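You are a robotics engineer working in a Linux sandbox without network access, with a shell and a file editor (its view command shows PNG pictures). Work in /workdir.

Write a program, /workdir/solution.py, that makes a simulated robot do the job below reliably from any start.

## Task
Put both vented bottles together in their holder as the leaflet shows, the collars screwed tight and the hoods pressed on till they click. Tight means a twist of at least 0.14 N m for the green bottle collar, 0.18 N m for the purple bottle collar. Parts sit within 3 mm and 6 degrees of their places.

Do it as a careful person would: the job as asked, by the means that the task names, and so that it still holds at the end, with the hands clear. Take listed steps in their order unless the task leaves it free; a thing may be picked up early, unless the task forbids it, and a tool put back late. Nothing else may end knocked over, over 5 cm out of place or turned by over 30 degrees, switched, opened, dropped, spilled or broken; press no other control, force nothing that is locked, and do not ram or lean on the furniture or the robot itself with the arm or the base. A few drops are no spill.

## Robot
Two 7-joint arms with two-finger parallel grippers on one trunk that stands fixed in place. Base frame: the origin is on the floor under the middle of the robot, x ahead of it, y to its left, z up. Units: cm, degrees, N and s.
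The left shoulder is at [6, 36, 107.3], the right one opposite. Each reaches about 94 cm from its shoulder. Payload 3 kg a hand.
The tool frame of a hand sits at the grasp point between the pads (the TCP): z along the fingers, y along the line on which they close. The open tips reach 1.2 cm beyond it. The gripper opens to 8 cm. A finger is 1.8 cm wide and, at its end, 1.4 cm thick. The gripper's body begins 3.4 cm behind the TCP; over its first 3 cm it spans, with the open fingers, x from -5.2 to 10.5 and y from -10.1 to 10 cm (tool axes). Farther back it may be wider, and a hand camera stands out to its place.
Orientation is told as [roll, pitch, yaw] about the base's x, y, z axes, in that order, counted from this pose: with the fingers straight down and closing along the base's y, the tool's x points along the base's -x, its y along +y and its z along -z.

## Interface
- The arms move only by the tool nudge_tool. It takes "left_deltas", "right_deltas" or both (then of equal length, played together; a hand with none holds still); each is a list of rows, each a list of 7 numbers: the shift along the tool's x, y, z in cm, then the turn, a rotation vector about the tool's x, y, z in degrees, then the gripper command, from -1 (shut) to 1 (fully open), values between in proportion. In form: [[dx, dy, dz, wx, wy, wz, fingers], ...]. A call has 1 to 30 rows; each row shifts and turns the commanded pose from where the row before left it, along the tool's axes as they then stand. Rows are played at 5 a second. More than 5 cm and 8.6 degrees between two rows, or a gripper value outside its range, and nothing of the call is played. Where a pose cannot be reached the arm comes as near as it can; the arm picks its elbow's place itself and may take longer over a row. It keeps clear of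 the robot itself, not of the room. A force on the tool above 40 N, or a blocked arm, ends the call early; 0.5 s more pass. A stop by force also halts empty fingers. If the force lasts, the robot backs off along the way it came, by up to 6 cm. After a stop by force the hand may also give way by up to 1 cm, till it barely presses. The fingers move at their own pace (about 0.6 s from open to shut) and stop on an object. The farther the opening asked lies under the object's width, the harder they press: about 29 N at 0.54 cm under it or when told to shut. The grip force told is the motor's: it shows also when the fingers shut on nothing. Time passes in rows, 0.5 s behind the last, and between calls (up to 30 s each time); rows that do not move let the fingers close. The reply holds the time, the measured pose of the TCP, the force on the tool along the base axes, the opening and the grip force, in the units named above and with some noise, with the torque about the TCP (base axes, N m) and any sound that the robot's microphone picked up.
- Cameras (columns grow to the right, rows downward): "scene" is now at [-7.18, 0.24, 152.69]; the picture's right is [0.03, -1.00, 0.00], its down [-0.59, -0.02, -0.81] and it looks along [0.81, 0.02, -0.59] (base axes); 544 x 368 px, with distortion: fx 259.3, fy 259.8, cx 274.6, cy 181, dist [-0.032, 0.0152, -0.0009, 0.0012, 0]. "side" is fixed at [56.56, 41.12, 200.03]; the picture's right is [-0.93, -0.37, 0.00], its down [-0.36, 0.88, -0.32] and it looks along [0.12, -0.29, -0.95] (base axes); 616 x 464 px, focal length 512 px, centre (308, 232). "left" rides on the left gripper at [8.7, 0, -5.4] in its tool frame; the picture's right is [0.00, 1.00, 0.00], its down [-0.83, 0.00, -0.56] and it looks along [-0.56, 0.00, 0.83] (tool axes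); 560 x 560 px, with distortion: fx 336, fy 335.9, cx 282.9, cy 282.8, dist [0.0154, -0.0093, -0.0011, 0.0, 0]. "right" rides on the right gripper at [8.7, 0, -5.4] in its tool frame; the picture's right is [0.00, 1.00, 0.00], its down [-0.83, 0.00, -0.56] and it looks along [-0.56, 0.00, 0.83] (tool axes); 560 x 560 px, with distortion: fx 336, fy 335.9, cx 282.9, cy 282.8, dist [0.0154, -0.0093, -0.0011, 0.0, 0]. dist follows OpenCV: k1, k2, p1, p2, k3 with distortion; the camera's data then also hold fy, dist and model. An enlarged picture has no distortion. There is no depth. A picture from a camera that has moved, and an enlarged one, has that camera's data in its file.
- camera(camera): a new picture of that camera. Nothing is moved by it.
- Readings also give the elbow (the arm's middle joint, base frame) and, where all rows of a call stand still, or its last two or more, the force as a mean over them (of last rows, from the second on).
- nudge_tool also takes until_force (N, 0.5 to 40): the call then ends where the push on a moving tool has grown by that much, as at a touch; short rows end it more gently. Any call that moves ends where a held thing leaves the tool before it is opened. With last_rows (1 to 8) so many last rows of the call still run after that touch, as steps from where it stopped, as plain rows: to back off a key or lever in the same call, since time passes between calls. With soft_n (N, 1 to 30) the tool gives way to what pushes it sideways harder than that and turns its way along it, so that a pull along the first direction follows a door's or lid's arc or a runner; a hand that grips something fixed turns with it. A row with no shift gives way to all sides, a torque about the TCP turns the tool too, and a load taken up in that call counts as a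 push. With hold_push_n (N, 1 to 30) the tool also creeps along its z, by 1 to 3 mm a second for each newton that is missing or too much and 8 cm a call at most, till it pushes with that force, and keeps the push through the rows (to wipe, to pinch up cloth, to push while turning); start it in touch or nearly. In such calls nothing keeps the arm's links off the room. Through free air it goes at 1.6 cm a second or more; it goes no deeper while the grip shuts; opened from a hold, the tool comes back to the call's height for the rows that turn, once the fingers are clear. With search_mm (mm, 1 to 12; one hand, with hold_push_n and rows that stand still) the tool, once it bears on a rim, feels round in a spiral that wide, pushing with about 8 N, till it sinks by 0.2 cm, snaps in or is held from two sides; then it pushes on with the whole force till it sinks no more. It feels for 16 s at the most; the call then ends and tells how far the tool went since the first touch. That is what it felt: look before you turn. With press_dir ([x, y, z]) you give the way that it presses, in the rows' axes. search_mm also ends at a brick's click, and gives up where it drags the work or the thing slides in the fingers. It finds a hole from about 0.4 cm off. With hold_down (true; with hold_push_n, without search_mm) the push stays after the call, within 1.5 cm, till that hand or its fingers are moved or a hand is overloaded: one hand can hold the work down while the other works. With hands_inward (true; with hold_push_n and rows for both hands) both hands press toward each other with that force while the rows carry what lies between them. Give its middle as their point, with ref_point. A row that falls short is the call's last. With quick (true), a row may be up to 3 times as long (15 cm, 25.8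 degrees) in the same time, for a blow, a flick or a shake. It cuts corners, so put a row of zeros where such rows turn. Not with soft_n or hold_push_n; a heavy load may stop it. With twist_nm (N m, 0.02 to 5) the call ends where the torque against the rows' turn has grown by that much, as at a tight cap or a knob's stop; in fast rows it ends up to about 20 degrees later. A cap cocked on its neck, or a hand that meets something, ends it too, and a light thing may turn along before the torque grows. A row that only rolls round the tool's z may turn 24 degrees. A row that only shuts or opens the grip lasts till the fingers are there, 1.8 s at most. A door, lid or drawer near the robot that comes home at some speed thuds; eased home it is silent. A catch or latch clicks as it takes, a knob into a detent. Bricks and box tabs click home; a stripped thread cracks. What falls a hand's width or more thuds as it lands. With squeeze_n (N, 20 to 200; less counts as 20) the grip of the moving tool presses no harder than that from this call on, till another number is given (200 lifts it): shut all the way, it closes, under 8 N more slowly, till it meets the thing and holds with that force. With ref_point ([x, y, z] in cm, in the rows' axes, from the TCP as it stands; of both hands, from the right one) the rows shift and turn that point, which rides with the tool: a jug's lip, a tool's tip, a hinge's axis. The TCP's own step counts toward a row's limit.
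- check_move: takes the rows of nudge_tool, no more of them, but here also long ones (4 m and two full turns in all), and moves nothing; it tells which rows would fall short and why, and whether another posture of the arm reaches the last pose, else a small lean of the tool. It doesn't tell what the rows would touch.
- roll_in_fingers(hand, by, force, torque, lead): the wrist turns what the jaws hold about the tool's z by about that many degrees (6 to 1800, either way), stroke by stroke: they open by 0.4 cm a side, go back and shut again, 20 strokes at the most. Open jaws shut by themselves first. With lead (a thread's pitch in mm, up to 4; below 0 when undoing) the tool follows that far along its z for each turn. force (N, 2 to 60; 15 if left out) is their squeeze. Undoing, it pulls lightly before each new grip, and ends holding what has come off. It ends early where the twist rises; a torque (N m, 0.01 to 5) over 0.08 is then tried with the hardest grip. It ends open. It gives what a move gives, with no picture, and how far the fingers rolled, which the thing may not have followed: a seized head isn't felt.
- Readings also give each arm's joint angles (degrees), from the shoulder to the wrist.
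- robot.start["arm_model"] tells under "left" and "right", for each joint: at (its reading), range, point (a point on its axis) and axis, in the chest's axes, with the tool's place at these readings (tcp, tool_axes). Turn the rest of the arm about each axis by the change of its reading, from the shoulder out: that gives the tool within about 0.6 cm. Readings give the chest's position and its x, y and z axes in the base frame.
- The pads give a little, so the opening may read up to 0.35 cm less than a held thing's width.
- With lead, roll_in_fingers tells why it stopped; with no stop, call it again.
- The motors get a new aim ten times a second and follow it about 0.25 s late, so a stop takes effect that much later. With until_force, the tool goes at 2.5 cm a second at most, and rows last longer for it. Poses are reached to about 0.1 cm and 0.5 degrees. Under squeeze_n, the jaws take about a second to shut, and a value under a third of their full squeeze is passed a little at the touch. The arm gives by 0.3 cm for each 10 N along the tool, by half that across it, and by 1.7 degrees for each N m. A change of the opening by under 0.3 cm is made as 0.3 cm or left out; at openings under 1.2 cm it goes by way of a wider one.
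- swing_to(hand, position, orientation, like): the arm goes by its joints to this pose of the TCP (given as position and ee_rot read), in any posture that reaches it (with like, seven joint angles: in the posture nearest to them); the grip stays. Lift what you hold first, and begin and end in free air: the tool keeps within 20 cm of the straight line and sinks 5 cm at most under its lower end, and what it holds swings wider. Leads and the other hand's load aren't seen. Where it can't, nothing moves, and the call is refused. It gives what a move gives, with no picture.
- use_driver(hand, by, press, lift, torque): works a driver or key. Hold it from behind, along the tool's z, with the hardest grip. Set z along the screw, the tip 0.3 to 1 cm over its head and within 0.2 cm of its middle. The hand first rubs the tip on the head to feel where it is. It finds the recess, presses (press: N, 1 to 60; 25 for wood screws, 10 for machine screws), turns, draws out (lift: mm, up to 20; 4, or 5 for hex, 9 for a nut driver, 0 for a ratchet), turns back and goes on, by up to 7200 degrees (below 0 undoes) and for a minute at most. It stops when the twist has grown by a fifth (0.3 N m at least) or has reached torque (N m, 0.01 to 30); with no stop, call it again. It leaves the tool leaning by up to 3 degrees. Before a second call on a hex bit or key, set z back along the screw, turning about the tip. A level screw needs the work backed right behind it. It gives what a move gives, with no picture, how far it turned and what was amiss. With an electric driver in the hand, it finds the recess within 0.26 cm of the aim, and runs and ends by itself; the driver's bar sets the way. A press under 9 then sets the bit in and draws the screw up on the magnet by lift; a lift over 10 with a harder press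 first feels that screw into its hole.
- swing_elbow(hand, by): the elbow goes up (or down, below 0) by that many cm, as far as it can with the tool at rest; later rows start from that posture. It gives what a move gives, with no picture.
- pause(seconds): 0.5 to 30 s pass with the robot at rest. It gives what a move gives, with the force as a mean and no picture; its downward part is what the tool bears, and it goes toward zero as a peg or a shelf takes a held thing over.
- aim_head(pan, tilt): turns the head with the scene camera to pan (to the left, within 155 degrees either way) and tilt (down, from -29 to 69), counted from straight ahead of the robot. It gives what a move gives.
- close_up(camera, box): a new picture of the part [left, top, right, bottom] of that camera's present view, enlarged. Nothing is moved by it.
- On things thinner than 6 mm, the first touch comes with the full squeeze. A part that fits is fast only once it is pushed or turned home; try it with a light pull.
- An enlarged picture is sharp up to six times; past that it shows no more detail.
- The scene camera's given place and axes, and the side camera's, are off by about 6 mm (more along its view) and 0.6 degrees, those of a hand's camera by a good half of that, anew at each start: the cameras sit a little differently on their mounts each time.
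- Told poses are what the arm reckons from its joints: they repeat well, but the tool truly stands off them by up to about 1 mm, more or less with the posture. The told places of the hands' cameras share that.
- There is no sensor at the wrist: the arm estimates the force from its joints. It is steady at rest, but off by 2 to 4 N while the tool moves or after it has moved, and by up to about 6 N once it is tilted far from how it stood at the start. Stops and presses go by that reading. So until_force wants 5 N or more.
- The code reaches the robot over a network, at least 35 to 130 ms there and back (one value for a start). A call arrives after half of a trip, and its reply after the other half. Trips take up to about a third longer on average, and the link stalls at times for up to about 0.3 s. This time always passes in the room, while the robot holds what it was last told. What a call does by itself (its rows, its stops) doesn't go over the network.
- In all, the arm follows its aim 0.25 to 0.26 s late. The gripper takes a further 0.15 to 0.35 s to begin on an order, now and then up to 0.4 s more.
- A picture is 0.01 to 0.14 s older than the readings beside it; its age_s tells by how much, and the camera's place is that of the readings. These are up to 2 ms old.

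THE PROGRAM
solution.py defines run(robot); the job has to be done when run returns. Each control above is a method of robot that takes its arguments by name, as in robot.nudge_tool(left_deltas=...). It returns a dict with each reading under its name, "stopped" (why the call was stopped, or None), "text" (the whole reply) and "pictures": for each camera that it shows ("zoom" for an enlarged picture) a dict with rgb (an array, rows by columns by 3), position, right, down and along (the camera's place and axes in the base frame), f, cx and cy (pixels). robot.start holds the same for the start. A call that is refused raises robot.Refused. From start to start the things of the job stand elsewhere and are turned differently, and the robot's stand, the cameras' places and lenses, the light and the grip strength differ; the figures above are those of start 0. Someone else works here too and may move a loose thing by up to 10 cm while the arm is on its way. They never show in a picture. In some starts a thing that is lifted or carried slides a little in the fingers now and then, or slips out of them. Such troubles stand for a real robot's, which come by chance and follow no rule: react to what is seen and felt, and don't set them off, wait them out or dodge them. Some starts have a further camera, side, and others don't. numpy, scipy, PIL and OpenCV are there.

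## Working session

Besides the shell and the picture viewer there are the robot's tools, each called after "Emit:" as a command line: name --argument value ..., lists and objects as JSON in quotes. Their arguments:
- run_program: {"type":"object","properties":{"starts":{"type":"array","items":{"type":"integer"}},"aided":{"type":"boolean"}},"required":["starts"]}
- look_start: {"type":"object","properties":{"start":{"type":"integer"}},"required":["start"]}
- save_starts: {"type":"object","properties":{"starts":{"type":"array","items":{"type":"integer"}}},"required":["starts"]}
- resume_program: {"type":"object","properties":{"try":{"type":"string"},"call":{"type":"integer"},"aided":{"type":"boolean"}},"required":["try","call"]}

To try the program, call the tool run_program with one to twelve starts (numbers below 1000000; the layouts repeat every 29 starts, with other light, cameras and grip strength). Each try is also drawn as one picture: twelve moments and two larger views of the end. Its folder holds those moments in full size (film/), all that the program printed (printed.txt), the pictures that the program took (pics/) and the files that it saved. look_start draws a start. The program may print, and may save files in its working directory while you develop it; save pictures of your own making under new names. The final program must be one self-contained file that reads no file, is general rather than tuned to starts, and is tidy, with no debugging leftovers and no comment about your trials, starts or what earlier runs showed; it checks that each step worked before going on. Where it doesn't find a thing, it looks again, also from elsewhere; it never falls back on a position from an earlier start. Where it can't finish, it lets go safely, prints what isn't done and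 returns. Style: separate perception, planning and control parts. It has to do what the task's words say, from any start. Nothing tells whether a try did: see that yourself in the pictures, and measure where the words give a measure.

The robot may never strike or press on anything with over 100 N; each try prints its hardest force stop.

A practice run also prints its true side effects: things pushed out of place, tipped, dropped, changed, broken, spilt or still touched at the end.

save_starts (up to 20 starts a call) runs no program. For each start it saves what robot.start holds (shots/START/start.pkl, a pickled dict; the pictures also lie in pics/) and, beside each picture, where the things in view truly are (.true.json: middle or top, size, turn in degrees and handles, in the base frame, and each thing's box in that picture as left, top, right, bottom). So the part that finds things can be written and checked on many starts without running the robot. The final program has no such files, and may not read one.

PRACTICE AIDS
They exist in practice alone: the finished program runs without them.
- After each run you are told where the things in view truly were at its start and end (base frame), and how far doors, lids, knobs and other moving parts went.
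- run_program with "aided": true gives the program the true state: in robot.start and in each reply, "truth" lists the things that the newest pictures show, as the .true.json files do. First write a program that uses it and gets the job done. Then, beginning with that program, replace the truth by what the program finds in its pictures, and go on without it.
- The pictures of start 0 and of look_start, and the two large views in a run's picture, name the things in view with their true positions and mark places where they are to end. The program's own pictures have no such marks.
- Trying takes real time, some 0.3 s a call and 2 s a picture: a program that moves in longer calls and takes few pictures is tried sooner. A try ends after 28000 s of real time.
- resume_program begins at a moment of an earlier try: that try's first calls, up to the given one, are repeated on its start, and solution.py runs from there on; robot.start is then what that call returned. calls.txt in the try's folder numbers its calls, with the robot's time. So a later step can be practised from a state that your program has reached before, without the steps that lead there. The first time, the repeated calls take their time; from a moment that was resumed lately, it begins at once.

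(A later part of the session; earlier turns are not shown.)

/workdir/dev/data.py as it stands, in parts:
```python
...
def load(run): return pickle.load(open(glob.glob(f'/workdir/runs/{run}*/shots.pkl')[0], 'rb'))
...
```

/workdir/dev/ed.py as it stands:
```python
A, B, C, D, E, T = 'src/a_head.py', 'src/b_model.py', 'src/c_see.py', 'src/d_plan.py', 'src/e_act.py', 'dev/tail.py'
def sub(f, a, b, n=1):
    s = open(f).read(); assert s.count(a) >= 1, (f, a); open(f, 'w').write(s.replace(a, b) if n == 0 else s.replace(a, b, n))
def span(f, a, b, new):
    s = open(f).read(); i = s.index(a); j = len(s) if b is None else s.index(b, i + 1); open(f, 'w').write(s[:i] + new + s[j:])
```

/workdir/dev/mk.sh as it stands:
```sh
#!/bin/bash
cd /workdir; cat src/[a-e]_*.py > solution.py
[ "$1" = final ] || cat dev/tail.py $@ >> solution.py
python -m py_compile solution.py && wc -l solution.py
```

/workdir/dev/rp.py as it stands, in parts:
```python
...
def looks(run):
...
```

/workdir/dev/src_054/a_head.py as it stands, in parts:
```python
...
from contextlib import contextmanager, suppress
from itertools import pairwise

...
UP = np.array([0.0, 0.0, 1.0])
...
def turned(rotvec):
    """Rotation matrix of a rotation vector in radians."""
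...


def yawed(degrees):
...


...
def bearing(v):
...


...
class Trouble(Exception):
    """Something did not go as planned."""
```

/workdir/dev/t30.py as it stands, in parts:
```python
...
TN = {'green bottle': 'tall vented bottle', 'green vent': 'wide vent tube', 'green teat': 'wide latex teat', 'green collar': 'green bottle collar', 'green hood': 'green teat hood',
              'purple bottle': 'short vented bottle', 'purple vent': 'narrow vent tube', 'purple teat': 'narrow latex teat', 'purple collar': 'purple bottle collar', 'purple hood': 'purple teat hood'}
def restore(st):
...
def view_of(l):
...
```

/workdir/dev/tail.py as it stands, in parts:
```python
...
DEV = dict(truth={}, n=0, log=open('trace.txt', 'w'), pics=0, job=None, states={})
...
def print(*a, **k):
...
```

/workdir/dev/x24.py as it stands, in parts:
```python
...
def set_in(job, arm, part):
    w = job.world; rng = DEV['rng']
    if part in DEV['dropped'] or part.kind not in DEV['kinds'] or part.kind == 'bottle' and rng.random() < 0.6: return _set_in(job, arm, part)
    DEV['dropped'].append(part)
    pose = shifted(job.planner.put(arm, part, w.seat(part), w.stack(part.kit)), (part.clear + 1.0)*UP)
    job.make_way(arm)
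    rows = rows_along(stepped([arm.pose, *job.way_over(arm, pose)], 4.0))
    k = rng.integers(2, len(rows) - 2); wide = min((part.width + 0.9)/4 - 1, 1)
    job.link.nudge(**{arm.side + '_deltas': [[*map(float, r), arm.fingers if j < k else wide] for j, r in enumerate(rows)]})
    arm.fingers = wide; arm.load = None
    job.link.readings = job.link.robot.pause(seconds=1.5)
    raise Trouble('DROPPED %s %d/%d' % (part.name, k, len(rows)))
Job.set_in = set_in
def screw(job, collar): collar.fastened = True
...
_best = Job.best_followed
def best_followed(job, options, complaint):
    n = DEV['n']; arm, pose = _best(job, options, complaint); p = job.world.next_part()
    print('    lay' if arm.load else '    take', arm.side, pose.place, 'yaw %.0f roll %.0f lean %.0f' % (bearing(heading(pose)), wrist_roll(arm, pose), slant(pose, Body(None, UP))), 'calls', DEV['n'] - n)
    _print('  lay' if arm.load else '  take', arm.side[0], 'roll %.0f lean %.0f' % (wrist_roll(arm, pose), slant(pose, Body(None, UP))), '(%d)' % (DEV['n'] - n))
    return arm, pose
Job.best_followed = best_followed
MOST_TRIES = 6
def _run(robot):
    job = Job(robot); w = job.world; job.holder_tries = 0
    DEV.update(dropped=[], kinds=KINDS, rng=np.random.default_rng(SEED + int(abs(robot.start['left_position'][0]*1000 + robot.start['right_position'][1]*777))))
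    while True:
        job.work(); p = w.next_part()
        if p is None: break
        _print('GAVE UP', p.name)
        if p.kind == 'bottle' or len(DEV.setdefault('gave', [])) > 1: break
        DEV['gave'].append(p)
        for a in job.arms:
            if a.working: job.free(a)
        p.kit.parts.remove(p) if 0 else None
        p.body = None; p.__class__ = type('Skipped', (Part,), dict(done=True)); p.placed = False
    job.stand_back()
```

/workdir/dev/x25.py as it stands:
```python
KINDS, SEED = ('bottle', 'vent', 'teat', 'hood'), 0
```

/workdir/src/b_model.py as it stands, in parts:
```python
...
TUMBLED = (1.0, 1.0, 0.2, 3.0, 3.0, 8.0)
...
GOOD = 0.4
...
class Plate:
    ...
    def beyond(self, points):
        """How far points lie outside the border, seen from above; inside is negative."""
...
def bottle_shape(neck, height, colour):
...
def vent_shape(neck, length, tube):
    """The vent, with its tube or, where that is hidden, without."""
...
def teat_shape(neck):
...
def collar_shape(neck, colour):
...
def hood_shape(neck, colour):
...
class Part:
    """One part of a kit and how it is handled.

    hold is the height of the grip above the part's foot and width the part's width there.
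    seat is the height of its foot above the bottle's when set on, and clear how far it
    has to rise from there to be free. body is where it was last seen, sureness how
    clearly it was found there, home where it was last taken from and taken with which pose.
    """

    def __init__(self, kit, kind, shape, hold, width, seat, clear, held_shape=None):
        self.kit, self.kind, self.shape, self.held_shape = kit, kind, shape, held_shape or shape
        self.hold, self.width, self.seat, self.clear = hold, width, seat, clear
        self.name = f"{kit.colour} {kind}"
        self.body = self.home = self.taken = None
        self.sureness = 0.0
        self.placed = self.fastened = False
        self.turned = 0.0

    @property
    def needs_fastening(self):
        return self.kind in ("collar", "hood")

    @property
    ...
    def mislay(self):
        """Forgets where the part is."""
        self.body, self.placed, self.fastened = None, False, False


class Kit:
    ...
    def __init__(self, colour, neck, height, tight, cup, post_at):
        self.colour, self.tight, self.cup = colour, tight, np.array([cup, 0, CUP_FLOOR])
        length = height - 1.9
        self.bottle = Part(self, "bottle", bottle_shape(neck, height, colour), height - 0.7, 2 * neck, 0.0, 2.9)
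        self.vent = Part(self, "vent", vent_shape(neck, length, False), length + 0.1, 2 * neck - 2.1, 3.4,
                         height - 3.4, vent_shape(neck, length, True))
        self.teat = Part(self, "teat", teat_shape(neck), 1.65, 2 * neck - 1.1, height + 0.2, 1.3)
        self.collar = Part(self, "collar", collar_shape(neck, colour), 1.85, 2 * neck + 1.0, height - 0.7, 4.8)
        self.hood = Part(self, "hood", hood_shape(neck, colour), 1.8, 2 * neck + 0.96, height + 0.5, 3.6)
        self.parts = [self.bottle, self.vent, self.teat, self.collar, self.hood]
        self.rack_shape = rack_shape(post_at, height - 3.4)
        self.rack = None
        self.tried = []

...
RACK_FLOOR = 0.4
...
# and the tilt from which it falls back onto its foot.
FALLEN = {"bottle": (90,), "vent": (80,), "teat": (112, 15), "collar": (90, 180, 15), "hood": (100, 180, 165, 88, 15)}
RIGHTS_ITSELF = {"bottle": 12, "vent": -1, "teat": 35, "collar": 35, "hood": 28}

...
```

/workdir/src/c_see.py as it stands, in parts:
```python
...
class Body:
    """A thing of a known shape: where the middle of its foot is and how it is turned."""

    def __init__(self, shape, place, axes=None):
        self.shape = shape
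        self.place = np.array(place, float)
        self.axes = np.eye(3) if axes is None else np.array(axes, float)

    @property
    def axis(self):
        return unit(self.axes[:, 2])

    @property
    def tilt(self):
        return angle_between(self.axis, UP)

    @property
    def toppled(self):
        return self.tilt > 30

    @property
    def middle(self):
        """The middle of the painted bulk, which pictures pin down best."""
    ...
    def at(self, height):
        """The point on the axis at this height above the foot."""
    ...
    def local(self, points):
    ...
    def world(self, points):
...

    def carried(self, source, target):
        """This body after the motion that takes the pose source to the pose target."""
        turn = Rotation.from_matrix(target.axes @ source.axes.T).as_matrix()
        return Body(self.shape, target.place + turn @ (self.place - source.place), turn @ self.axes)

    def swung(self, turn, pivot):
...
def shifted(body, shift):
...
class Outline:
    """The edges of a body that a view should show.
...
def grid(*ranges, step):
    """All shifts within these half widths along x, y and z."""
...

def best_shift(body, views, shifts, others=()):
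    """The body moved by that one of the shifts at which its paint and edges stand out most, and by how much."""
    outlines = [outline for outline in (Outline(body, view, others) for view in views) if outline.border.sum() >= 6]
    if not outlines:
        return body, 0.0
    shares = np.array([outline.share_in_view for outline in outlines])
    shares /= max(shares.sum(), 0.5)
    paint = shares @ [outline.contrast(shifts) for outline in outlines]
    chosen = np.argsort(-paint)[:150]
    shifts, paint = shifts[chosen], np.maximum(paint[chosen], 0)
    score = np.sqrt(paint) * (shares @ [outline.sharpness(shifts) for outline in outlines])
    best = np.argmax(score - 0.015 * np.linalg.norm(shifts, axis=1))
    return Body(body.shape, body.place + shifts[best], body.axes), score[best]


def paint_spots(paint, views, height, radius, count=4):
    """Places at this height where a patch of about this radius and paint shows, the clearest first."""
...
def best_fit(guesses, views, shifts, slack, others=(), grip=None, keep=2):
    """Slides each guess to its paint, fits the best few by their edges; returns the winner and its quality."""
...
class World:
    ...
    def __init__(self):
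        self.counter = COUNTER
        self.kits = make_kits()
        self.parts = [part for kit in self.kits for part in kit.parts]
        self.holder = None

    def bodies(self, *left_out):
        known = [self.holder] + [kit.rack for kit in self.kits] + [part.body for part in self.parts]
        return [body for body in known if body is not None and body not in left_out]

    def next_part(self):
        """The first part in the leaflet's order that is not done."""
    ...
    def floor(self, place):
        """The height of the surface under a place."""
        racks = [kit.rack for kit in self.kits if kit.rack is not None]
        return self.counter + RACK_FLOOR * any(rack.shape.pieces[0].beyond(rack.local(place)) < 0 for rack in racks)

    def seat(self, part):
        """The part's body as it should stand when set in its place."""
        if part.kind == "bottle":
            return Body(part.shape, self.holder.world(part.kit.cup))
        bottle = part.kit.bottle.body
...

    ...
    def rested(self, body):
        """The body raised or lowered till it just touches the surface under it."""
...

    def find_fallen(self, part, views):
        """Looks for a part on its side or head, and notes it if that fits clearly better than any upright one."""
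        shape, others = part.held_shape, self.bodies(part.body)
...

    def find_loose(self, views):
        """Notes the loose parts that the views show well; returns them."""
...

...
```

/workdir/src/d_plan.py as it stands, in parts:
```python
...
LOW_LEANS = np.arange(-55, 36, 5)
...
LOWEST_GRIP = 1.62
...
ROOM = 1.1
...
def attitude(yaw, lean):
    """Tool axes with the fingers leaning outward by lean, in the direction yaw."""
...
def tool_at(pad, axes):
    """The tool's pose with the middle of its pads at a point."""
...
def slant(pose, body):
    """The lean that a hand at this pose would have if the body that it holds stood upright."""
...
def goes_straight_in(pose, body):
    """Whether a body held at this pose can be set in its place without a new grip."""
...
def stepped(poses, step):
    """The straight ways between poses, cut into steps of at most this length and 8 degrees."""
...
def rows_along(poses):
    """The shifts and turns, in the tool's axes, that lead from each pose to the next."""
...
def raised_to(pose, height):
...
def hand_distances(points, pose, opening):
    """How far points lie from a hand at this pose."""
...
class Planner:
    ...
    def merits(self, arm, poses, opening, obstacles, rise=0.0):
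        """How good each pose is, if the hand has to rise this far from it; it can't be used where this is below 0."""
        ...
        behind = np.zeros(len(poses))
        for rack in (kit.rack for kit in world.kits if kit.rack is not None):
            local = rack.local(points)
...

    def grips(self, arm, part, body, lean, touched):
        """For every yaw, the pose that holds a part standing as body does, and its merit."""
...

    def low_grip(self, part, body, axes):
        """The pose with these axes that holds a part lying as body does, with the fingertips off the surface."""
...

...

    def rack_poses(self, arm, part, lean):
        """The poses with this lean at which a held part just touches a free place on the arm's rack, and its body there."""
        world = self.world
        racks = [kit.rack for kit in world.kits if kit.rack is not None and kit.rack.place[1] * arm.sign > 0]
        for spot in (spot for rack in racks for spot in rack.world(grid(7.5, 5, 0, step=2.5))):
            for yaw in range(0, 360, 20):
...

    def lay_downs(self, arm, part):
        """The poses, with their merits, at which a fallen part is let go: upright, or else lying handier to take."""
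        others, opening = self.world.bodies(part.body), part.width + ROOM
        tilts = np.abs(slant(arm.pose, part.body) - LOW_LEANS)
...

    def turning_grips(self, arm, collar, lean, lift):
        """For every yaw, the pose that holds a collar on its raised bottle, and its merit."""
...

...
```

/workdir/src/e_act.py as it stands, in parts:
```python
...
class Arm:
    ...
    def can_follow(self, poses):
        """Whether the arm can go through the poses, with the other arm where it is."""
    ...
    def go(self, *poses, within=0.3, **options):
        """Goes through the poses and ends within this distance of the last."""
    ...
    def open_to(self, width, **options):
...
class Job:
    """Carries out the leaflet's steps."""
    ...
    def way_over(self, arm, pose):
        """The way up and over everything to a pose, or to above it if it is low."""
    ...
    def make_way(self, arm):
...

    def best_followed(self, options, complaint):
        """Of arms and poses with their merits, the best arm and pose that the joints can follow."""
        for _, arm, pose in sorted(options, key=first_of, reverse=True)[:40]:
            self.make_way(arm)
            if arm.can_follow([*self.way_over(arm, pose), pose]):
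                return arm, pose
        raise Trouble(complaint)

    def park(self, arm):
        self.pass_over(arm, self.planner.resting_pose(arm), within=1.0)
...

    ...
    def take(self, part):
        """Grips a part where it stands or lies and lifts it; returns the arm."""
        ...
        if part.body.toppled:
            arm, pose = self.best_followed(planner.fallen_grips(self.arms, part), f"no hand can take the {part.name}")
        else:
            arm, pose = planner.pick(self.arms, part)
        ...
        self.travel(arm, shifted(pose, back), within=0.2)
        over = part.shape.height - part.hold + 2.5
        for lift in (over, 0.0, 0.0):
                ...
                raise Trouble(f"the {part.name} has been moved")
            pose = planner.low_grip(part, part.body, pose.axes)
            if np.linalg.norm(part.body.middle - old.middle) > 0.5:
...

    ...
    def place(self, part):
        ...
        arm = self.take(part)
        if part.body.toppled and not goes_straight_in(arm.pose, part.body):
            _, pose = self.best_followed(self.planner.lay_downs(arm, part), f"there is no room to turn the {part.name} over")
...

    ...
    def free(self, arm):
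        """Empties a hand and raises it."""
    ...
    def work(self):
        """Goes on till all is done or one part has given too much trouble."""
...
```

```bash
cd /workdir && python - <<'E'
exec(open('dev/ed.py').read())
span(C, '    def find_fallen(self, part, views):', '    def find_loose(self, views):', '''    def landings(self, part, views):
        """Sets of guesses at how a dropped part has come to rest, each with the shifts to try."""
        shape, seat = part.held_shape, self.seat(part)
        for spot in paint_spots(shape.paint, views, self.counter + shape.radius, shape.mark[1], count=3):
            for tilt in FALLEN[part.kind]:
                guesses = [Body(shape, spot - shape.mark[0] * axes[:, 2], axes) for axes in tipped(tilt, 8)]
                yield [self.rested(guess) for guess in guesses], grid(2.0, 2.0, 0, step=0.25)
        askew = [seat.swung(axes, seat.middle) for tilt in (20, 45) for axes in tipped(tilt, 45)]
        yield [seat, *askew], grid(1.5, 1.5, 1.5, step=0.25) + 1.25 * UP

    def find_fallen(self, part, views):
        """Looks for a part that has been dropped, and notes it if that fits clearly better than what was found before."""
        others = self.bodies(part.body)
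        least = GOOD if part.body is None else part.sureness + 0.1
        for guesses, shifts in self.landings(part, views):
            body, quality = best_fit(guesses, views, shifts, TUMBLED, others, keep=4)
            if quality > least:
                quality *= min(sum(Outline(body, view, others).share_in_view for view in views) / 1.4, 1)
            if quality > least:
                part.body, part.sureness, least = body, quality, quality

''')
sub(C, '''def best_shift(body''', '''def tipped(tilt, step):
    """Axes that are tilted so far, toward directions this many degrees apart."""
    return [yawed(yaw) @ turned([0, np.radians(tilt), 0]) for yaw in range(0, 360, step)]


def best_shift(body''')
sub(B, '"hood": (100, 180, 165, 88, 15)}', '\n          "hood": (100, 88, 180, 162, 140, 15)}')
sub(B, '"teat": (112, 15), "collar": (90, 180, 15), \n', '"teat": (112, 95, 15), "collar": (90, 180, 160, 15),\n')
span(B, '    """One part of a kit and how it is handled.', '        self.name = ', '''    """One part of a kit and how it is handled.

    A grip is a height above the part's foot and the part's width there. hold and width are
    the grip in use: the first, or another where a fallen part can't be taken by that.
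    seat is the height of its foot above the bottle's when set on, and clear how far it
    has to rise from there to be free. body is where it was last seen, sureness how
    clearly it was found there, home where it was last taken from and taken with which pose.
    """

    def __init__(self, kit, kind, shape, grips, seat, clear, held_shape=None):
        self.kit, self.kind, self.shape, self.held_shape = kit, kind, shape, held_shape or shape
        self.grips, self.seat, self.clear = grips, seat, clear
        self.hold, self.width = grips[0]
''')
sub(B, '''        """Forgets where the part is."""
        self.body, self.placed, self.fastened = None, False, False
''', '''        """Forgets where the part is and how it was gripped."""
        self.body, self.placed, self.fastened = None, False, False
        self.hold, self.width = self.grips[0]
''')
span(B, '        self.bottle = Part(self', '        self.parts = [', '''        self.bottle = Part(self, "bottle", bottle_shape(neck, height, colour),
                           [(height - 0.7, 2 * neck), (height / 2, 2 * neck + 1.2)], 0.0, 2.9)
        self.vent = Part(self, "vent", vent_shape(neck, length, False),
                         [(length + 0.1, 2 * neck - 2.1), (length - 3.8, 0.76), (length - 5.8, 0.76)],
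                         3.4, height - 3.4, vent_shape(neck, length, True))
        self.teat = Part(self, "teat", teat_shape(neck), [(1.65, 2 * neck - 1.1), (0.15, 2 * neck)], height + 0.2, 1.3)
        self.collar = Part(self, "collar", collar_shape(neck, colour), [(1.85, 2 * neck + 1.0)], height - 0.7, 4.8)
        self.hood = Part(self, "hood", hood_shape(neck, colour), [(1.8, 2 * neck + 0.96)], height + 0.5, 3.6)
''')
span(D, '    def low_grip(self', '    def rack_poses(', '''    def low_grip(self, point, axes):
        """The pose with these axes that grips at a point, or as near as keeps the fingertips off the surface."""
        return raised_to(tool_at(point, axes), self.world.floor(point) + LOWEST_GRIP)

    def fallen_grips(self, arms, part):
        """The ways, with their merits, to take a fallen part; the more nearly from its top the better."""
        body, hull = part.body, part.body.hull()
        turns = [turned(np.radians(roll) * body.axis) @ attitude(bearing(body.axis) + flip, lean)
                 for roll in range(0, 360, 15) for flip in (0, 180) for lean in LOW_LEANS]
        for arm, (hold, width) in product(arms, part.grips):
            poses = [self.low_grip(body.at(hold), axes) for axes in turns if axes[2, 2] < -0.5 and abs(axes[2, 1]) < 0.3]
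            for pose, merit in zip(poses, self.merits(arm, poses, width + ROOM, self.world.bodies(body), 3.0)):
                if merit > 0 and hand_distances(hull, pose, width + 0.3).min() > 0:
                    least_tilt = np.abs(slant(pose, body) - LOW_LEANS).min()
                    saving = np.interp(least_tilt, (0, 30, 36, 95, 125), (7, 4, 0, 0, -6)) + 4 * goes_straight_in(pose, body)
                    yield merit + (saving if hold == part.grips[0][0] else 0), arm, pose, (hold, width)

''')
span(D, '        others, opening = self.world.bodies(part.body), part.width + ROOM', '    def turning_grips(', '''        others, hold = self.world.bodies(part.body), part.grips[0][0]
        tilts = np.abs(slant(arm.pose, part.body) - LOW_LEANS)
        goals = (0, FALLEN[part.kind][0]) if tilts.min() < RIGHTS_ITSELF[part.kind] else FALLEN[part.kind][:1]
        for goal in goals:
            for pose, body in self.rack_poses(arm, part, LOW_LEANS[np.abs(tilts - goal).argmin()]):
                again = self.low_grip(body.at(hold), attitude(bearing(body.axis), -50) if goal else attitude(0, 20))
                now, then = self.merits(arm, [pose, again], part.width + ROOM, others, 3.0)
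                apart = min(np.linalg.norm((other.middle - body.middle)[:2]) for other in others if other.shape.radius < 4)
                if now > 0:
                    yield now + then + min(apart, 9) / 2 - goal / 10, arm, pose

''')
sub(A, 'from itertools import pairwise', 'from itertools import pairwise, product')
span(E, '    def best_followed(', '    def park(', '''    def best_followed(self, options, complaint):
        """Of options that begin with a merit, an arm and a pose, the best that the arm's joints can follow."""
        for _, arm, pose, *more in sorted(options, key=first_of, reverse=True)[:40]:
            self.make_way(arm)
            if arm.can_follow([*self.way_over(arm, pose), pose]):
                return arm, pose, *more
        raise Trouble(complaint)

''')
sub(E, '''            arm, pose = self.best_followed(planner.fallen_grips(self.arms, part), f"no hand can take the {part.name}")
''', '''            options = planner.fallen_grips(self.arms, part)
            arm, pose, (part.hold, part.width) = self.best_followed(options, f"no hand can take the {part.name}")
''')
sub(E, "planner.low_grip(part, part.body, pose.axes)", "planner.low_grip(part.body.at(part.hold), pose.axes)")
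sub(E, "over = part.shape.height - part.hold + 2.5", "over = part.body.hull()[:, 2].max() - part.body.at(part.hold)[2] + 2.5")
sub(E, "        if part.body.toppled and not goes_straight_in(arm.pose, part.body):", "        if part.body.toppled and not (part.hold == part.grips[0][0] and goes_straight_in(arm.pose, part.body)):")
s=open('dev/x24.py').read()
s=s.replace("arm, pose = _best(job, options, complaint)", "got = _best(job, options, complaint); arm, pose = got[:2]").replace("'(%d)' % (DEV['n'] - n))\n    return arm, pose", "'(%d)' % (DEV['n'] - n), *got[2:])\n    return got")
open('dev/x24.py','w').write(s)
E
cat > dev/t38.py <<'E'
exec(open('/workdir/dev/t30.py').read().split("if __name__ == '__main__':\n    ims")[0])
for run, n0, i in (('056_start5', 421, 7), ('056_start5', 927, 9), ('056_start1', 327, 7), ('055_start2', 190, 3), ('055_start2', 190, 2), ('055_start11', 170, 2)):
    L = pickle.load(open(f'runs/{run}/looks.pkl', 'rb')); ns = [n for n in sorted(L) if n <= n0][-10 if run[2] == '6' else -8:]
    for a, b in zip(ns[::2], ns[1::2]):
        w = restore(L[a]['state']); p = w.parts[i]; p.body = None; t = L[ns[-1]]['truth'][TN[p.name]]
        w.find_fallen(p, [view_of(L[a]), view_of(L[b])]); b = p.body
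        if b is not None: print(run, a, p.name, 'true tilt', t['tilt'], 'q %.2f err %s tilt %.0f' % (p.sureness, b.at(b.shape.height/2) - t['centre'], b.tilt), flush=True)
E
python dev/t38.py
```

```text
056_start5 401 green teat true tilt 0 q 0.44 err [0.13 0.02 0.11] tilt 0
056_start5 410 green teat true tilt 0 q 0.76 err [0.1  0.11 0.1 ] tilt 0
056_start5 419 green teat true tilt 0 q 0.45 err [ 16.87 -59.59 -15.07] tilt 110
056_start5 908 green hood true tilt 143 q 0.73 err [-0.1   0.05  0.01] tilt 143
056_start5 912 green hood true tilt 143 q 0.75 err [-0.13  0.02  0.07] tilt 144
056_start5 916 green hood true tilt 143 q 0.67 err [-0.02  0.12 -0.26] tilt 142
056_start1 307 green teat true tilt 96 q 0.63 err [-0.05  0.11  0.05] tilt 96
056_start1 311 green teat true tilt 96 q 0.68 err [ 0.17 -0.06 -0.21] tilt 95
056_start1 315 green teat true tilt 96 q 0.64 err [ 0.08  0.07 -0.16] tilt 96
056_start1 321 green teat true tilt 96 q 0.66 err [ 0.11 -0.27 -0.03] tilt 98
056_start1 325 green teat true tilt 96 q 0.49 err [ 15.39 -69.29  -0.28] tilt 103
055_start2 177 purple collar true tilt 51 q 0.42 err [ 0.12 -0.39  0.14] tilt 48
055_start2 167 purple teat true tilt 0 q 0.41 err [ 18.8  -48.66 -12.4 ] tilt 115
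055_start2 177 purple teat true tilt 0 q 0.45 err [-0.04 -0.29  0.07] tilt 2
055_start11 150 purple teat true tilt 0 q 0.85 err [-0.    0.13 -0.03] tilt 0
055_start11 155 purple teat true tilt 0 q 0.88 err [ 0.12 -0.05  0.18] tilt 0
```

```bash
cd /workdir && python - <<'E'
exec(open('dev/ed.py').read())
span(C, '    def bodies(self, *left_out):', '        return [body for body in known', '''    @property
    def racks(self):
        return [kit.rack for kit in self.kits if kit.rack is not None]

    def bodies(self, *left_out):
        known = [self.holder, *self.racks, *(part.body for part in self.parts)]
''')
span(C, "        racks = [kit.rack for kit in self.kits if kit.rack is not None]\n        return self.counter + RACK", "    def seat(self, part)", '''        return self.counter + RACK_FLOOR * any(rack.beyond(place) < 0 for rack in self.racks)

''')
sub(C, '''    def carried(self, source, target):''', '''    def beyond(self, point):
        """How far a point lies outside the plate on which this body stands."""
        return self.shape.pieces[0].beyond(self.local(point))

    def carried(self, source, target):''')
sub(C, '''        for spot in paint_spots(shape.paint, views, self.counter + shape.radius, shape.mark[1], count=3):
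            for tilt in FALLEN[part.kind]:
''', '''        spots = paint_spots(shape.paint, views, self.counter + shape.radius, shape.mark[1])
        for spot in (spot for spot in spots if any(body.beyond(spot) < 10 for body in (self.holder, *self.racks))):
            for tilt in FALLEN[part.kind]:
''')
sub(D, "        for rack in (kit.rack for kit in world.kits if kit.rack is not None):", "        for rack in world.racks:")
sub(D, '''        racks = [kit.rack for kit in world.kits if kit.rack is not None and kit.rack.place[1] * arm.sign > 0]
''', '''        racks = [rack for rack in world.racks if rack.place[1] * arm.sign > 0]
''')
s=open('dev/x24.py').read()
s=s.replace("    rows = rows_along(stepped([arm.pose, *job.way_over(arm, pose)], 4.0))\n", """    rows = rows_along(stepped([arm.pose, *job.way_over(arm, pose)], 4.0))
    if part.kind in ('teat', 'hood', 'collar'):
        a, b = job.way_over(arm, pose)[0], job.way_over(arm, pose)[-1]; mid = a.place + rng.uniform(0.1, 0.7)*(b.place - a.place) + 4*UP
        arm.go(a, Body(None, mid, attitude(bearing(mid - arm.shoulder) + rng.uniform(-30, 30), 55 if part.kind == 'teat' else 40)), within=1.0)
        arm.load = None; arm.open_to(part.width + 1.2); job.link.readings = job.link.robot.pause(seconds=1.5)
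        arm.go(shifted(arm.pose, 2*UP)); raise Trouble('DROPPED %s' % part.name)
""").replace("MOST_TRIES = 6", "MOST_TRIES = 6\n_take = Job.take\ndef take(job, part):\n    try: return _take(job, part)\n    except Trouble as t:\n        if 'no hand' in str(t):\n            DEV[part] = DEV.get(part, 0) + 1\n            if DEV[part] > 1: raise Skip()\n        raise\nJob.take = take\nclass Skip(Exception): pass")
s=s.replace("        job.work(); p = w.next_part()", "        with suppress(Skip): job.work()\n        p = w.next_part()")
s=s.replace("len(DEV.setdefault('gave', [])) > 1", "len(DEV.setdefault('gave', [])) > 2").replace("        if p is None: break\n", "        if p is None or p.kind not in KINDS: break\n")
s+="""
_place = Job.place
def place(job, part):
    if part.kind == 'collar' and 'hood' not in KINDS and 'collar' not in KINDS: raise Skip()
    return _place(job, part)
Job.place = place
"""
open('dev/x24.py','w').write(s)
E
echo "KINDS, SEED = ('vent', 'teat'), 1" > dev/x25.py; dev/mk.sh dev/x24.py dev/x25.py
```

```text
2202 solution.py
```

Emit:
run_program --starts '[1,2,11]' --aided true

```text
start 1: the program ran to its end; ended at 1002 s after 497 calls; force stops 0; side effects: none; picture: runs/057_start1/film.png
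truly, at the start (base frame, cm): twin bottle holder middle [76.9, 2.7, 92.8], turned -85.0 degrees; tall vented bottle middle [74.9, 33.2, 98.1], turned -90.0 degrees; wide vent tube middle [75.3, 41.2, 98.1], turned -180.0 degrees; wide latex teat middle [67.4, 25.2, 93.4], turned -180.0 degrees; short vented bottle middle [77.0, -22.8, 96.6], turned -79.0 degrees; narrow vent tube middle [79.1, -30.5, 96.6], turned -169.0 degrees; narrow latex teat middle [68.1, -16.4, 93.4], turned -169.0 degrees; green bottle collar middle [74.9, 24.7, 92.5], turned -180.0 degrees; green teat hood middle [66.9, 33.2, 93.6], turned -180.0 degrees; purple bottle collar middle [75.4, -14.4, 92.5], turned -169.0 degrees; purple teat hood middle [69.2, -24.4, 93.6], turned -169.0 degrees; short bottle rack middle [73.0, -23.1, 94.7], turned -79.0 degrees; tall bottle rack middle [70.9, 32.7, 96.2], turned -90.0 degrees
truly, at the end (base frame, cm): twin bottle holder middle [77.0, 2.7, 92.8], turned -85.0 degrees; tall vented bottle middle [76.4, 7.8, 98.5], turned -115.0 degrees; wide vent tube middle [72.2, 40.0, 92.8], turned -124.0 degrees; wide latex teat middle [83.3, 10.4, 92.2], turned 134.0 degrees; short vented bottle middle [77.4, -2.5, 97.0], turned -60.0 degrees; narrow vent tube middle [72.8, -17.0, 92.6], turned 16.0 degrees; narrow latex teat middle [63.7, 40.5, 92.9], turned -90.0 degrees; green bottle collar middle [75.1, 24.5, 92.5], turned 178.0 degrees; green teat hood middle [67.2, 33.3, 93.6], turned 179.0 degrees; purple bottle collar middle [76.0, -15.3, 92.5], turned -161.0 degrees; purple teat hood middle [69.3, -25.4, 93.6], turned -168.0 degrees; tall bottle rack middle [71.2, 32.7, 96.2], turned -91.0 degrees; short bottle rack middle [73.1, -24.0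, 94.7], turned -78.0 degrees
truly, parts that move: bench cupboard left door turns from 0 (shut) to 100 (open) degrees: 0 at the start, 0 to 0 on the way, 0 at the end
[72.4, -13.0, 92.8] q 0.67 err [ 0.08 -0.1  -0.09] tilt 83.6/85 dir -99
GAVE UP purple vent
Trouble: DROPPED green vent 2/11
found 119 green vent [78.3, 32.2, 93.1] q 0.71 err [0.05 0.13 0.02] tilt 77.9/77 dir -65
  take l roll -54 lean -30 (1) (11.7, 2.3000000000000003)
Trouble: the left hand met something
found 150 green vent [76.5, 31.0, 92.5] q 0.52 err [ 0.2   0.05 -0.45] tilt 76.7/82 dir -19
  take l roll -190 lean 10 (2) (11.7, 2.3000000000000003)
Trouble: the left hand met something
found 164 green vent [76.5, 31.0, 92.5] q 0.63 err [0.07 0.12 0.02] tilt 81.8/82 dir -20
  take l roll -16 lean -0 (1) (5.8, 0.76)
  lay l roll 16 lean 5 (1)
Trouble: the green vent needs a new grip
found 206 green vent [65.9, 40.2, 93.0] q 0.60 err [-0.02  0.08  0.08] tilt 83.7/84 dir 20
  take l roll -165 lean 5 (2) (11.7, 2.3000000000000003)
  lay l roll -4 lean -0 (1)
Trouble: the green vent needs a new grip
found 233 green vent [71.5, 40.0, 92.7] q 0.71 err [-0.07  0.09  0.08] tilt 79.6/80 dir -179
  take l roll -183 lean -55 (1) (11.7, 2.3000000000000003)
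Trouble: a pose was out of reach
GAVE UP green vent
Trouble: DROPPED purple teat
found 271 purple teat [67.6, -12.8, 92.4] q 0.71 err [-0.09 -0.1  -0.02] tilt 105.2/107 dir 174
  take r roll 27 lean 25 (1) (1.65, 2.3)
  lay r roll -142 lean -55 (1)
Trouble: the purple teat needs a new grip
found 298 purple teat [68.1, -16.5, 92.4] q 0.84 err [ 0.01 -0.01 -0.04] tilt 107.6/107 dir 1
  take r roll 17 lean 10 (1) (1.65, 2.3)
  lay r roll -84 lean 5 (1)
Trouble: the purple teat needs a new grip
found 323 purple teat [68.9, -17.0, 92.4] q 0.86 err [0.   0.01 0.04] tilt 107.3/107 dir 100
  take l roll -40 lean 35 (2) (1.65, 2.3)
  lay l roll 96 lean -55 (2)
Trouble: the purple teat needs a new grip
found 372 purple teat [64.2, 40.1, 92.9] q 0.75 err [-0.12  0.09  0.09] tilt 94.8/95 dir 179
  take l roll -5 lean 35 (1) (1.65, 2.3)
  lay l roll 96 lean -55 (2)
Trouble: the purple teat needs a new grip
found 419 purple teat [63.8, 40.7, 92.9] q 0.73 err [-0.09  0.06 -0.01] tilt 94.7/95 dir 178
  take l roll -6 lean 35 (1) (1.65, 2.3)
  lay l roll -184 lean -55 (1)
Trouble: a pose was out of reach
GAVE UP purple teat
Trouble: DROPPED green teat
found 483 green teat [83.3, 10.4, 92.2] q 0.60 err [ 0.44 -0.01 -0.2 ] tilt 114.4/115 dir 53
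Trouble: no hand can take the green teat
found 493 green teat [83.3, 10.4, 92.2] q 0.60 err [ 0.49  0.   -0.23] tilt 113.7/115 dir 53
GAVE UP green teat
calls 497 pics 155 real 1161 cpu 248

start 2: the program ran to its end; ended at 1125 s after 818 calls; force stops 0; side effects: none; picture: runs/057_start2/film.png
truly, at the start (base frame, cm): twin bottle holder middle [73.3, 3.1, 92.8], turned -98.0 degrees; tall vented bottle middle [75.3, 28.3, 98.1], turned -90.0 degrees; wide vent tube middle [75.7, 36.3, 98.1], turned -180.0 degrees; wide latex teat middle [67.8, 20.2, 93.4], turned -180.0 degrees; short vented bottle middle [80.2, -23.2, 96.6], turned -95.0 degrees; narrow vent tube middle [80.1, -31.2, 96.6], turned 175.0 degrees; narrow latex teat middle [73.4, -14.6, 93.4], turned 175.0 degrees; green bottle collar middle [75.3, 19.8, 92.5], turned -180.0 degrees; green teat hood middle [67.3, 28.2, 93.6], turned -180.0 degrees; purple bottle collar middle [80.9, -14.7, 92.5], turned 175.0 degrees; purple teat hood middle [72.2, -22.5, 93.6], turned 175.0 degrees; short bottle rack middle [76.3, -22.4, 94.7], turned -95.0 degrees; tall bottle rack middle [71.3, 27.8, 96.2], turned -90.0 degrees
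truly, at the end (base frame, cm): twin bottle holder middle [73.3, 3.1, 92.8], turned -98.0 degrees; tall vented bottle middle [73.9, 8.2, 98.5], turned -121.0 degrees; wide vent tube middle [89.3, 10.7, 92.4], turned -75.0 degrees; wide latex teat middle [66.1, 22.7, 92.7], turned 48.0 degrees; short vented bottle middle [72.5, -2.1, 97.0], turned -77.0 degrees; narrow vent tube middle [79.8, -8.9, 92.4], turned -5.0 degrees; narrow latex teat middle [72.6, -2.0, 104.3], turned 138.0 degrees; green bottle collar middle [75.6, 19.9, 92.5], turned -179.0 degrees; green teat hood middle [67.3, 28.2, 93.6], turned -180.0 degrees; purple bottle collar middle [81.6, -15.1, 92.5], turned 173.0 degrees; purple teat hood middle [72.3, -22.5, 93.6], turned 175.0 degrees; tall bottle rack middle [71.3, 27.7, 96.2], turned -90.0 degrees; short bottle rack middle [76.3, -22.3, 94.7], turned -95.0 degrees
10
found 104 purple vent [79.5, -8.5, 92.4] q 0.45 err [ 0.02 -0.12  0.11] tilt 81.5/76 dir -80
  take r roll -79 lean -0 (2) (2.8, 0.76)
Trouble: there is no room to turn the purple vent over
found 185 purple vent [79.6, -8.6, 92.3] q 0.51 err [ 0.25 -0.23 -0.02] tilt 75.5/76 dir -81
  take r roll -77 lean -0 (2) (2.8, 0.76)
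Trouble: there is no room to turn the purple vent over
found 269 purple vent [79.7, -8.6, 92.3] q 0.59 err [ 0.14 -0.2   0.06] tilt 76.0/76 dir -82
  take r roll -77 lean -0 (2) (2.8, 0.76)
Trouble: there is no room to turn the purple vent over
found 352 purple vent [79.6, -8.6, 92.3] q 0.53 err [ 0.31 -0.15 -0.04] tilt 75.9/76 dir -83
  take r roll -76 lean -0 (2) (2.8, 0.76)
Trouble: there is no room to turn the purple vent over
found 441 purple vent [79.6, -8.6, 92.3] q 0.54 err [ 0.19 -0.21  0.  ] tilt 76.1/76 dir -84
  take r roll -75 lean -0 (2) (2.8, 0.76)
Trouble: there is no room to turn the purple vent over
GAVE UP purple vent
Trouble: DROPPED green vent 2/9
found 541 green vent [89.3, 10.7, 92.4] q 0.79  None
Trouble: the green vent is not to be found
found 569 green vent [89.3, 10.7, 92.4] q 0.79  None
Trouble: the green vent is not to be found
found 596 green vent [89.3, 10.7, 92.4] q 0.79  None
Trouble: the green vent is not to be found
found 625 green vent [89.3, 10.7, 92.4] q 0.79  None
Trouble: the green vent is not to be found
found 654 green vent [89.3, 10.7, 92.4] q 0.79  None
Trouble: the green vent is not to be found
GAVE UP green vent
Trouble: DROPPED purple teat
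found 680 purple teat [78.4, -10.1, 93.0] q 0.63 err [ 0.15 -0.2  -0.03] tilt 122.1/123 dir -117
  take r roll -43 lean 25 (1) (0.15, 3.4)
  lay r roll -15 lean 15 (1)
Trouble: the purple teat needs a new grip
found 706 purple teat [71.6, -30.2, 92.4] q 0.80 err [-0.01 -0.09  0.15] tilt 106.4/107 dir -156
  take r roll -19 lean 35 (1) (1.65, 2.3)
  lay r roll 105 lean -55 (1)
Trouble: the purple teat needs a new grip
found 735 purple teat [73.2, -30.0, 93.4] q 0.83 err [ 0.1  -0.12  0.11] tilt 0.0/0 dir 154
Trouble: the purple teat slipped out of the fingers
found 756 purple teat [73.2, -30.0, 93.4] q 0.82 err [ 0.1  -0.15  0.12] tilt 0.0/0 dir -109
Trouble: DROPPED green teat
found 803 green teat [66.1, 22.7, 92.7] q 0.88 err [-0.06 -0.19  0.04] tilt 115.8/116 dir 3
Trouble: no hand can take the green teat
found 812 green teat [66.1, 22.7, 92.7] q 0.91 err [-0.08 -0.16  0.09] tilt 115.8/116 dir 3
GAVE UP green teat
calls 818 pics 208 real 1265 cpu 265

start 11: the program ran to its end; ended at 752 s after 435 calls; force stops 0; side effects: none; picture: runs/057_start11/film.png
truly, at the start (base frame, cm): twin bottle holder middle [72.0, 3.4, 92.8], turned -95.0 degrees; tall vented bottle middle [75.1, 29.0, 98.1], turned -90.0 degrees; wide vent tube middle [75.6, 37.0, 98.1], turned -180.0 degrees; wide latex teat middle [67.7, 20.9, 93.4], turned -180.0 degrees; short vented bottle middle [79.0, -22.2, 96.6], turned -86.0 degrees; narrow vent tube middle [80.0, -30.1, 96.6], turned -176.0 degrees; narrow latex teat middle [70.9, -14.7, 93.4], turned -176.0 degrees; green bottle collar middle [75.2, 20.5, 92.5], turned -180.0 degrees; green teat hood middle [67.1, 28.9, 93.6], turned -180.0 degrees; purple bottle collar middle [78.4, -13.7, 92.5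], turned -176.0 degrees; purple teat hood middle [71.0, -22.8, 93.6], turned -176.0 degrees; tall bottle rack middle [71.1, 28.5, 96.2], turned -90.0 degrees; short bottle rack middle [74.9, -22.0, 94.7], turned -86.0 degrees
truly, at the end (base frame, cm): twin bottle holder middle [72.0, 3.4, 92.8], turned -95.0 degrees; tall vented bottle middle [72.4, 8.7, 98.5], turned -120.0 degrees; wide vent tube middle [72.3, 8.7, 101.0], turned -5.0 degrees; wide latex teat middle [71.7, 17.4, 93.0], turned 111.0 degrees; short vented bottle middle [71.5, -1.8, 97.0], turned -66.0 degrees; narrow vent tube middle [71.5, -1.8, 99.5], turned 176.0 degrees; narrow latex teat middle [81.8, -5.6, 92.1], turned -125.0 degrees; green bottle collar middle [75.3, 20.7, 92.5], turned -178.0 degrees; green teat hood middle [67.1, 29.1, 93.6], turned -179.0 degrees; purple bottle collar middle [78.4, -13.7, 92.5], turned -176.0 degrees; purple teat hood middle [71.0, -22.7, 93.6], turned -176.0 degrees; tall bottle rack middle [71.1, 28.6, 96.2], turned -89.0 degrees; short bottle rack middle [74.9, -22.0, 94.7], turned -86.0 degrees
truly, parts that move: bench cupboard left door turns from 0 (shut) to 100 (open) degrees: 0 at the start, 0 to 0 on the way, 0 at the end
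Trouble: DROPPED purple vent 6/10
found 98 purple vent [74.9, -11.2, 92.5] q 0.58 err [ 0.22  0.2  -0.45] tilt 80.6/85 dir 100
  take r roll -77 lean 25 (2) (8.7, 1.2999999999999998)
  lay r roll -55 lean 30 (2)
Trouble: the purple vent needs a new grip
found 126 purple vent [73.3, -33.8, 92.7] q 0.60 err [-0.03  0.15  0.01] tilt 82.7/84 dir 58
  take r roll -53 lean 20 (1) (8.7, 1.2999999999999998)
  lay r roll -194 lean 25 (1)
Trouble: the purple vent needs a new grip
found 150 purple vent [77.0, -28.1, 92.5] q 0.77 err [-0.13  0.07 -0.05] tilt 78.5/80 dir -160
  take r roll -195 lean -45 (1) (8.7, 1.2999999999999998)
Trouble: the purple vent slipped out of the fingers
Trouble: DROPPED green vent 4/10
found 243 green vent [66.6, 13.6, 94.2] q 0.55 err [-0.03 -0.34 -1.09] tilt 86.2/99 dir 113
  take l roll -46 lean 20 (2) (5.8, 0.76)
  lay l roll -20 lean -0 (1)
Trouble: the green vent needs a new grip
found 270 green vent [68.5, 35.8, 92.7] q 0.74 err [-0.15 -0.1   0.13] tilt 80.0/80 dir 161
  take l roll -21 lean 25 (1) (11.7, 2.3000000000000003)
Trouble: the green vent has been moved
found 286 green vent [68.5, 35.8, 92.7] q 0.73 err [-0.12 -0.09  0.16] tilt 80.0/80 dir 161
  take l roll -21 lean 25 (1) (11.7, 2.3000000000000003)
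Trouble: the green vent has been moved
found 303 green vent [68.5, 35.8, 92.7] q 0.70 err [-0.07 -0.07  0.04] tilt 79.8/80 dir 161
  take l roll -21 lean 25 (1) (11.7, 2.3000000000000003)
  lay l roll 0 lean 25 (1)
Trouble: the green vent needs a new grip
found 329 green vent [71.8, 35.9, 92.7] q 0.73 err [-0.1  -0.13  0.08] tilt 79.8/80 dir -179
  take l roll -179 lean -50 (2) (11.7, 2.3000000000000003)
Trouble: DROPPED purple teat
found 383 purple teat [81.8, -5.6, 92.1] q 0.75 err [-0.02  0.15 -0.08] tilt 106.9/108 dir 122
Trouble: no hand can take the purple teat
found 392 purple teat [81.8, -5.6, 92.1] q 0.75 err [-0.02  0.14 -0.1 ] tilt 106.7/108 dir 122
GAVE UP purple teat
Trouble: DROPPED green teat
found 419 green teat [71.7, 17.4, 93.0] q 0.64 err [ 0.07 -0.13 -0.04] tilt 128.1/132 dir 163
Trouble: no hand can take the green teat
found 429 green teat [71.7, 17.4, 93.0] q 0.62 err [ 0.04 -0.11  0.01] tilt 127.7/132 dir 163
GAVE UP green teat
calls 435 pics 148 real 843 cpu 149
```

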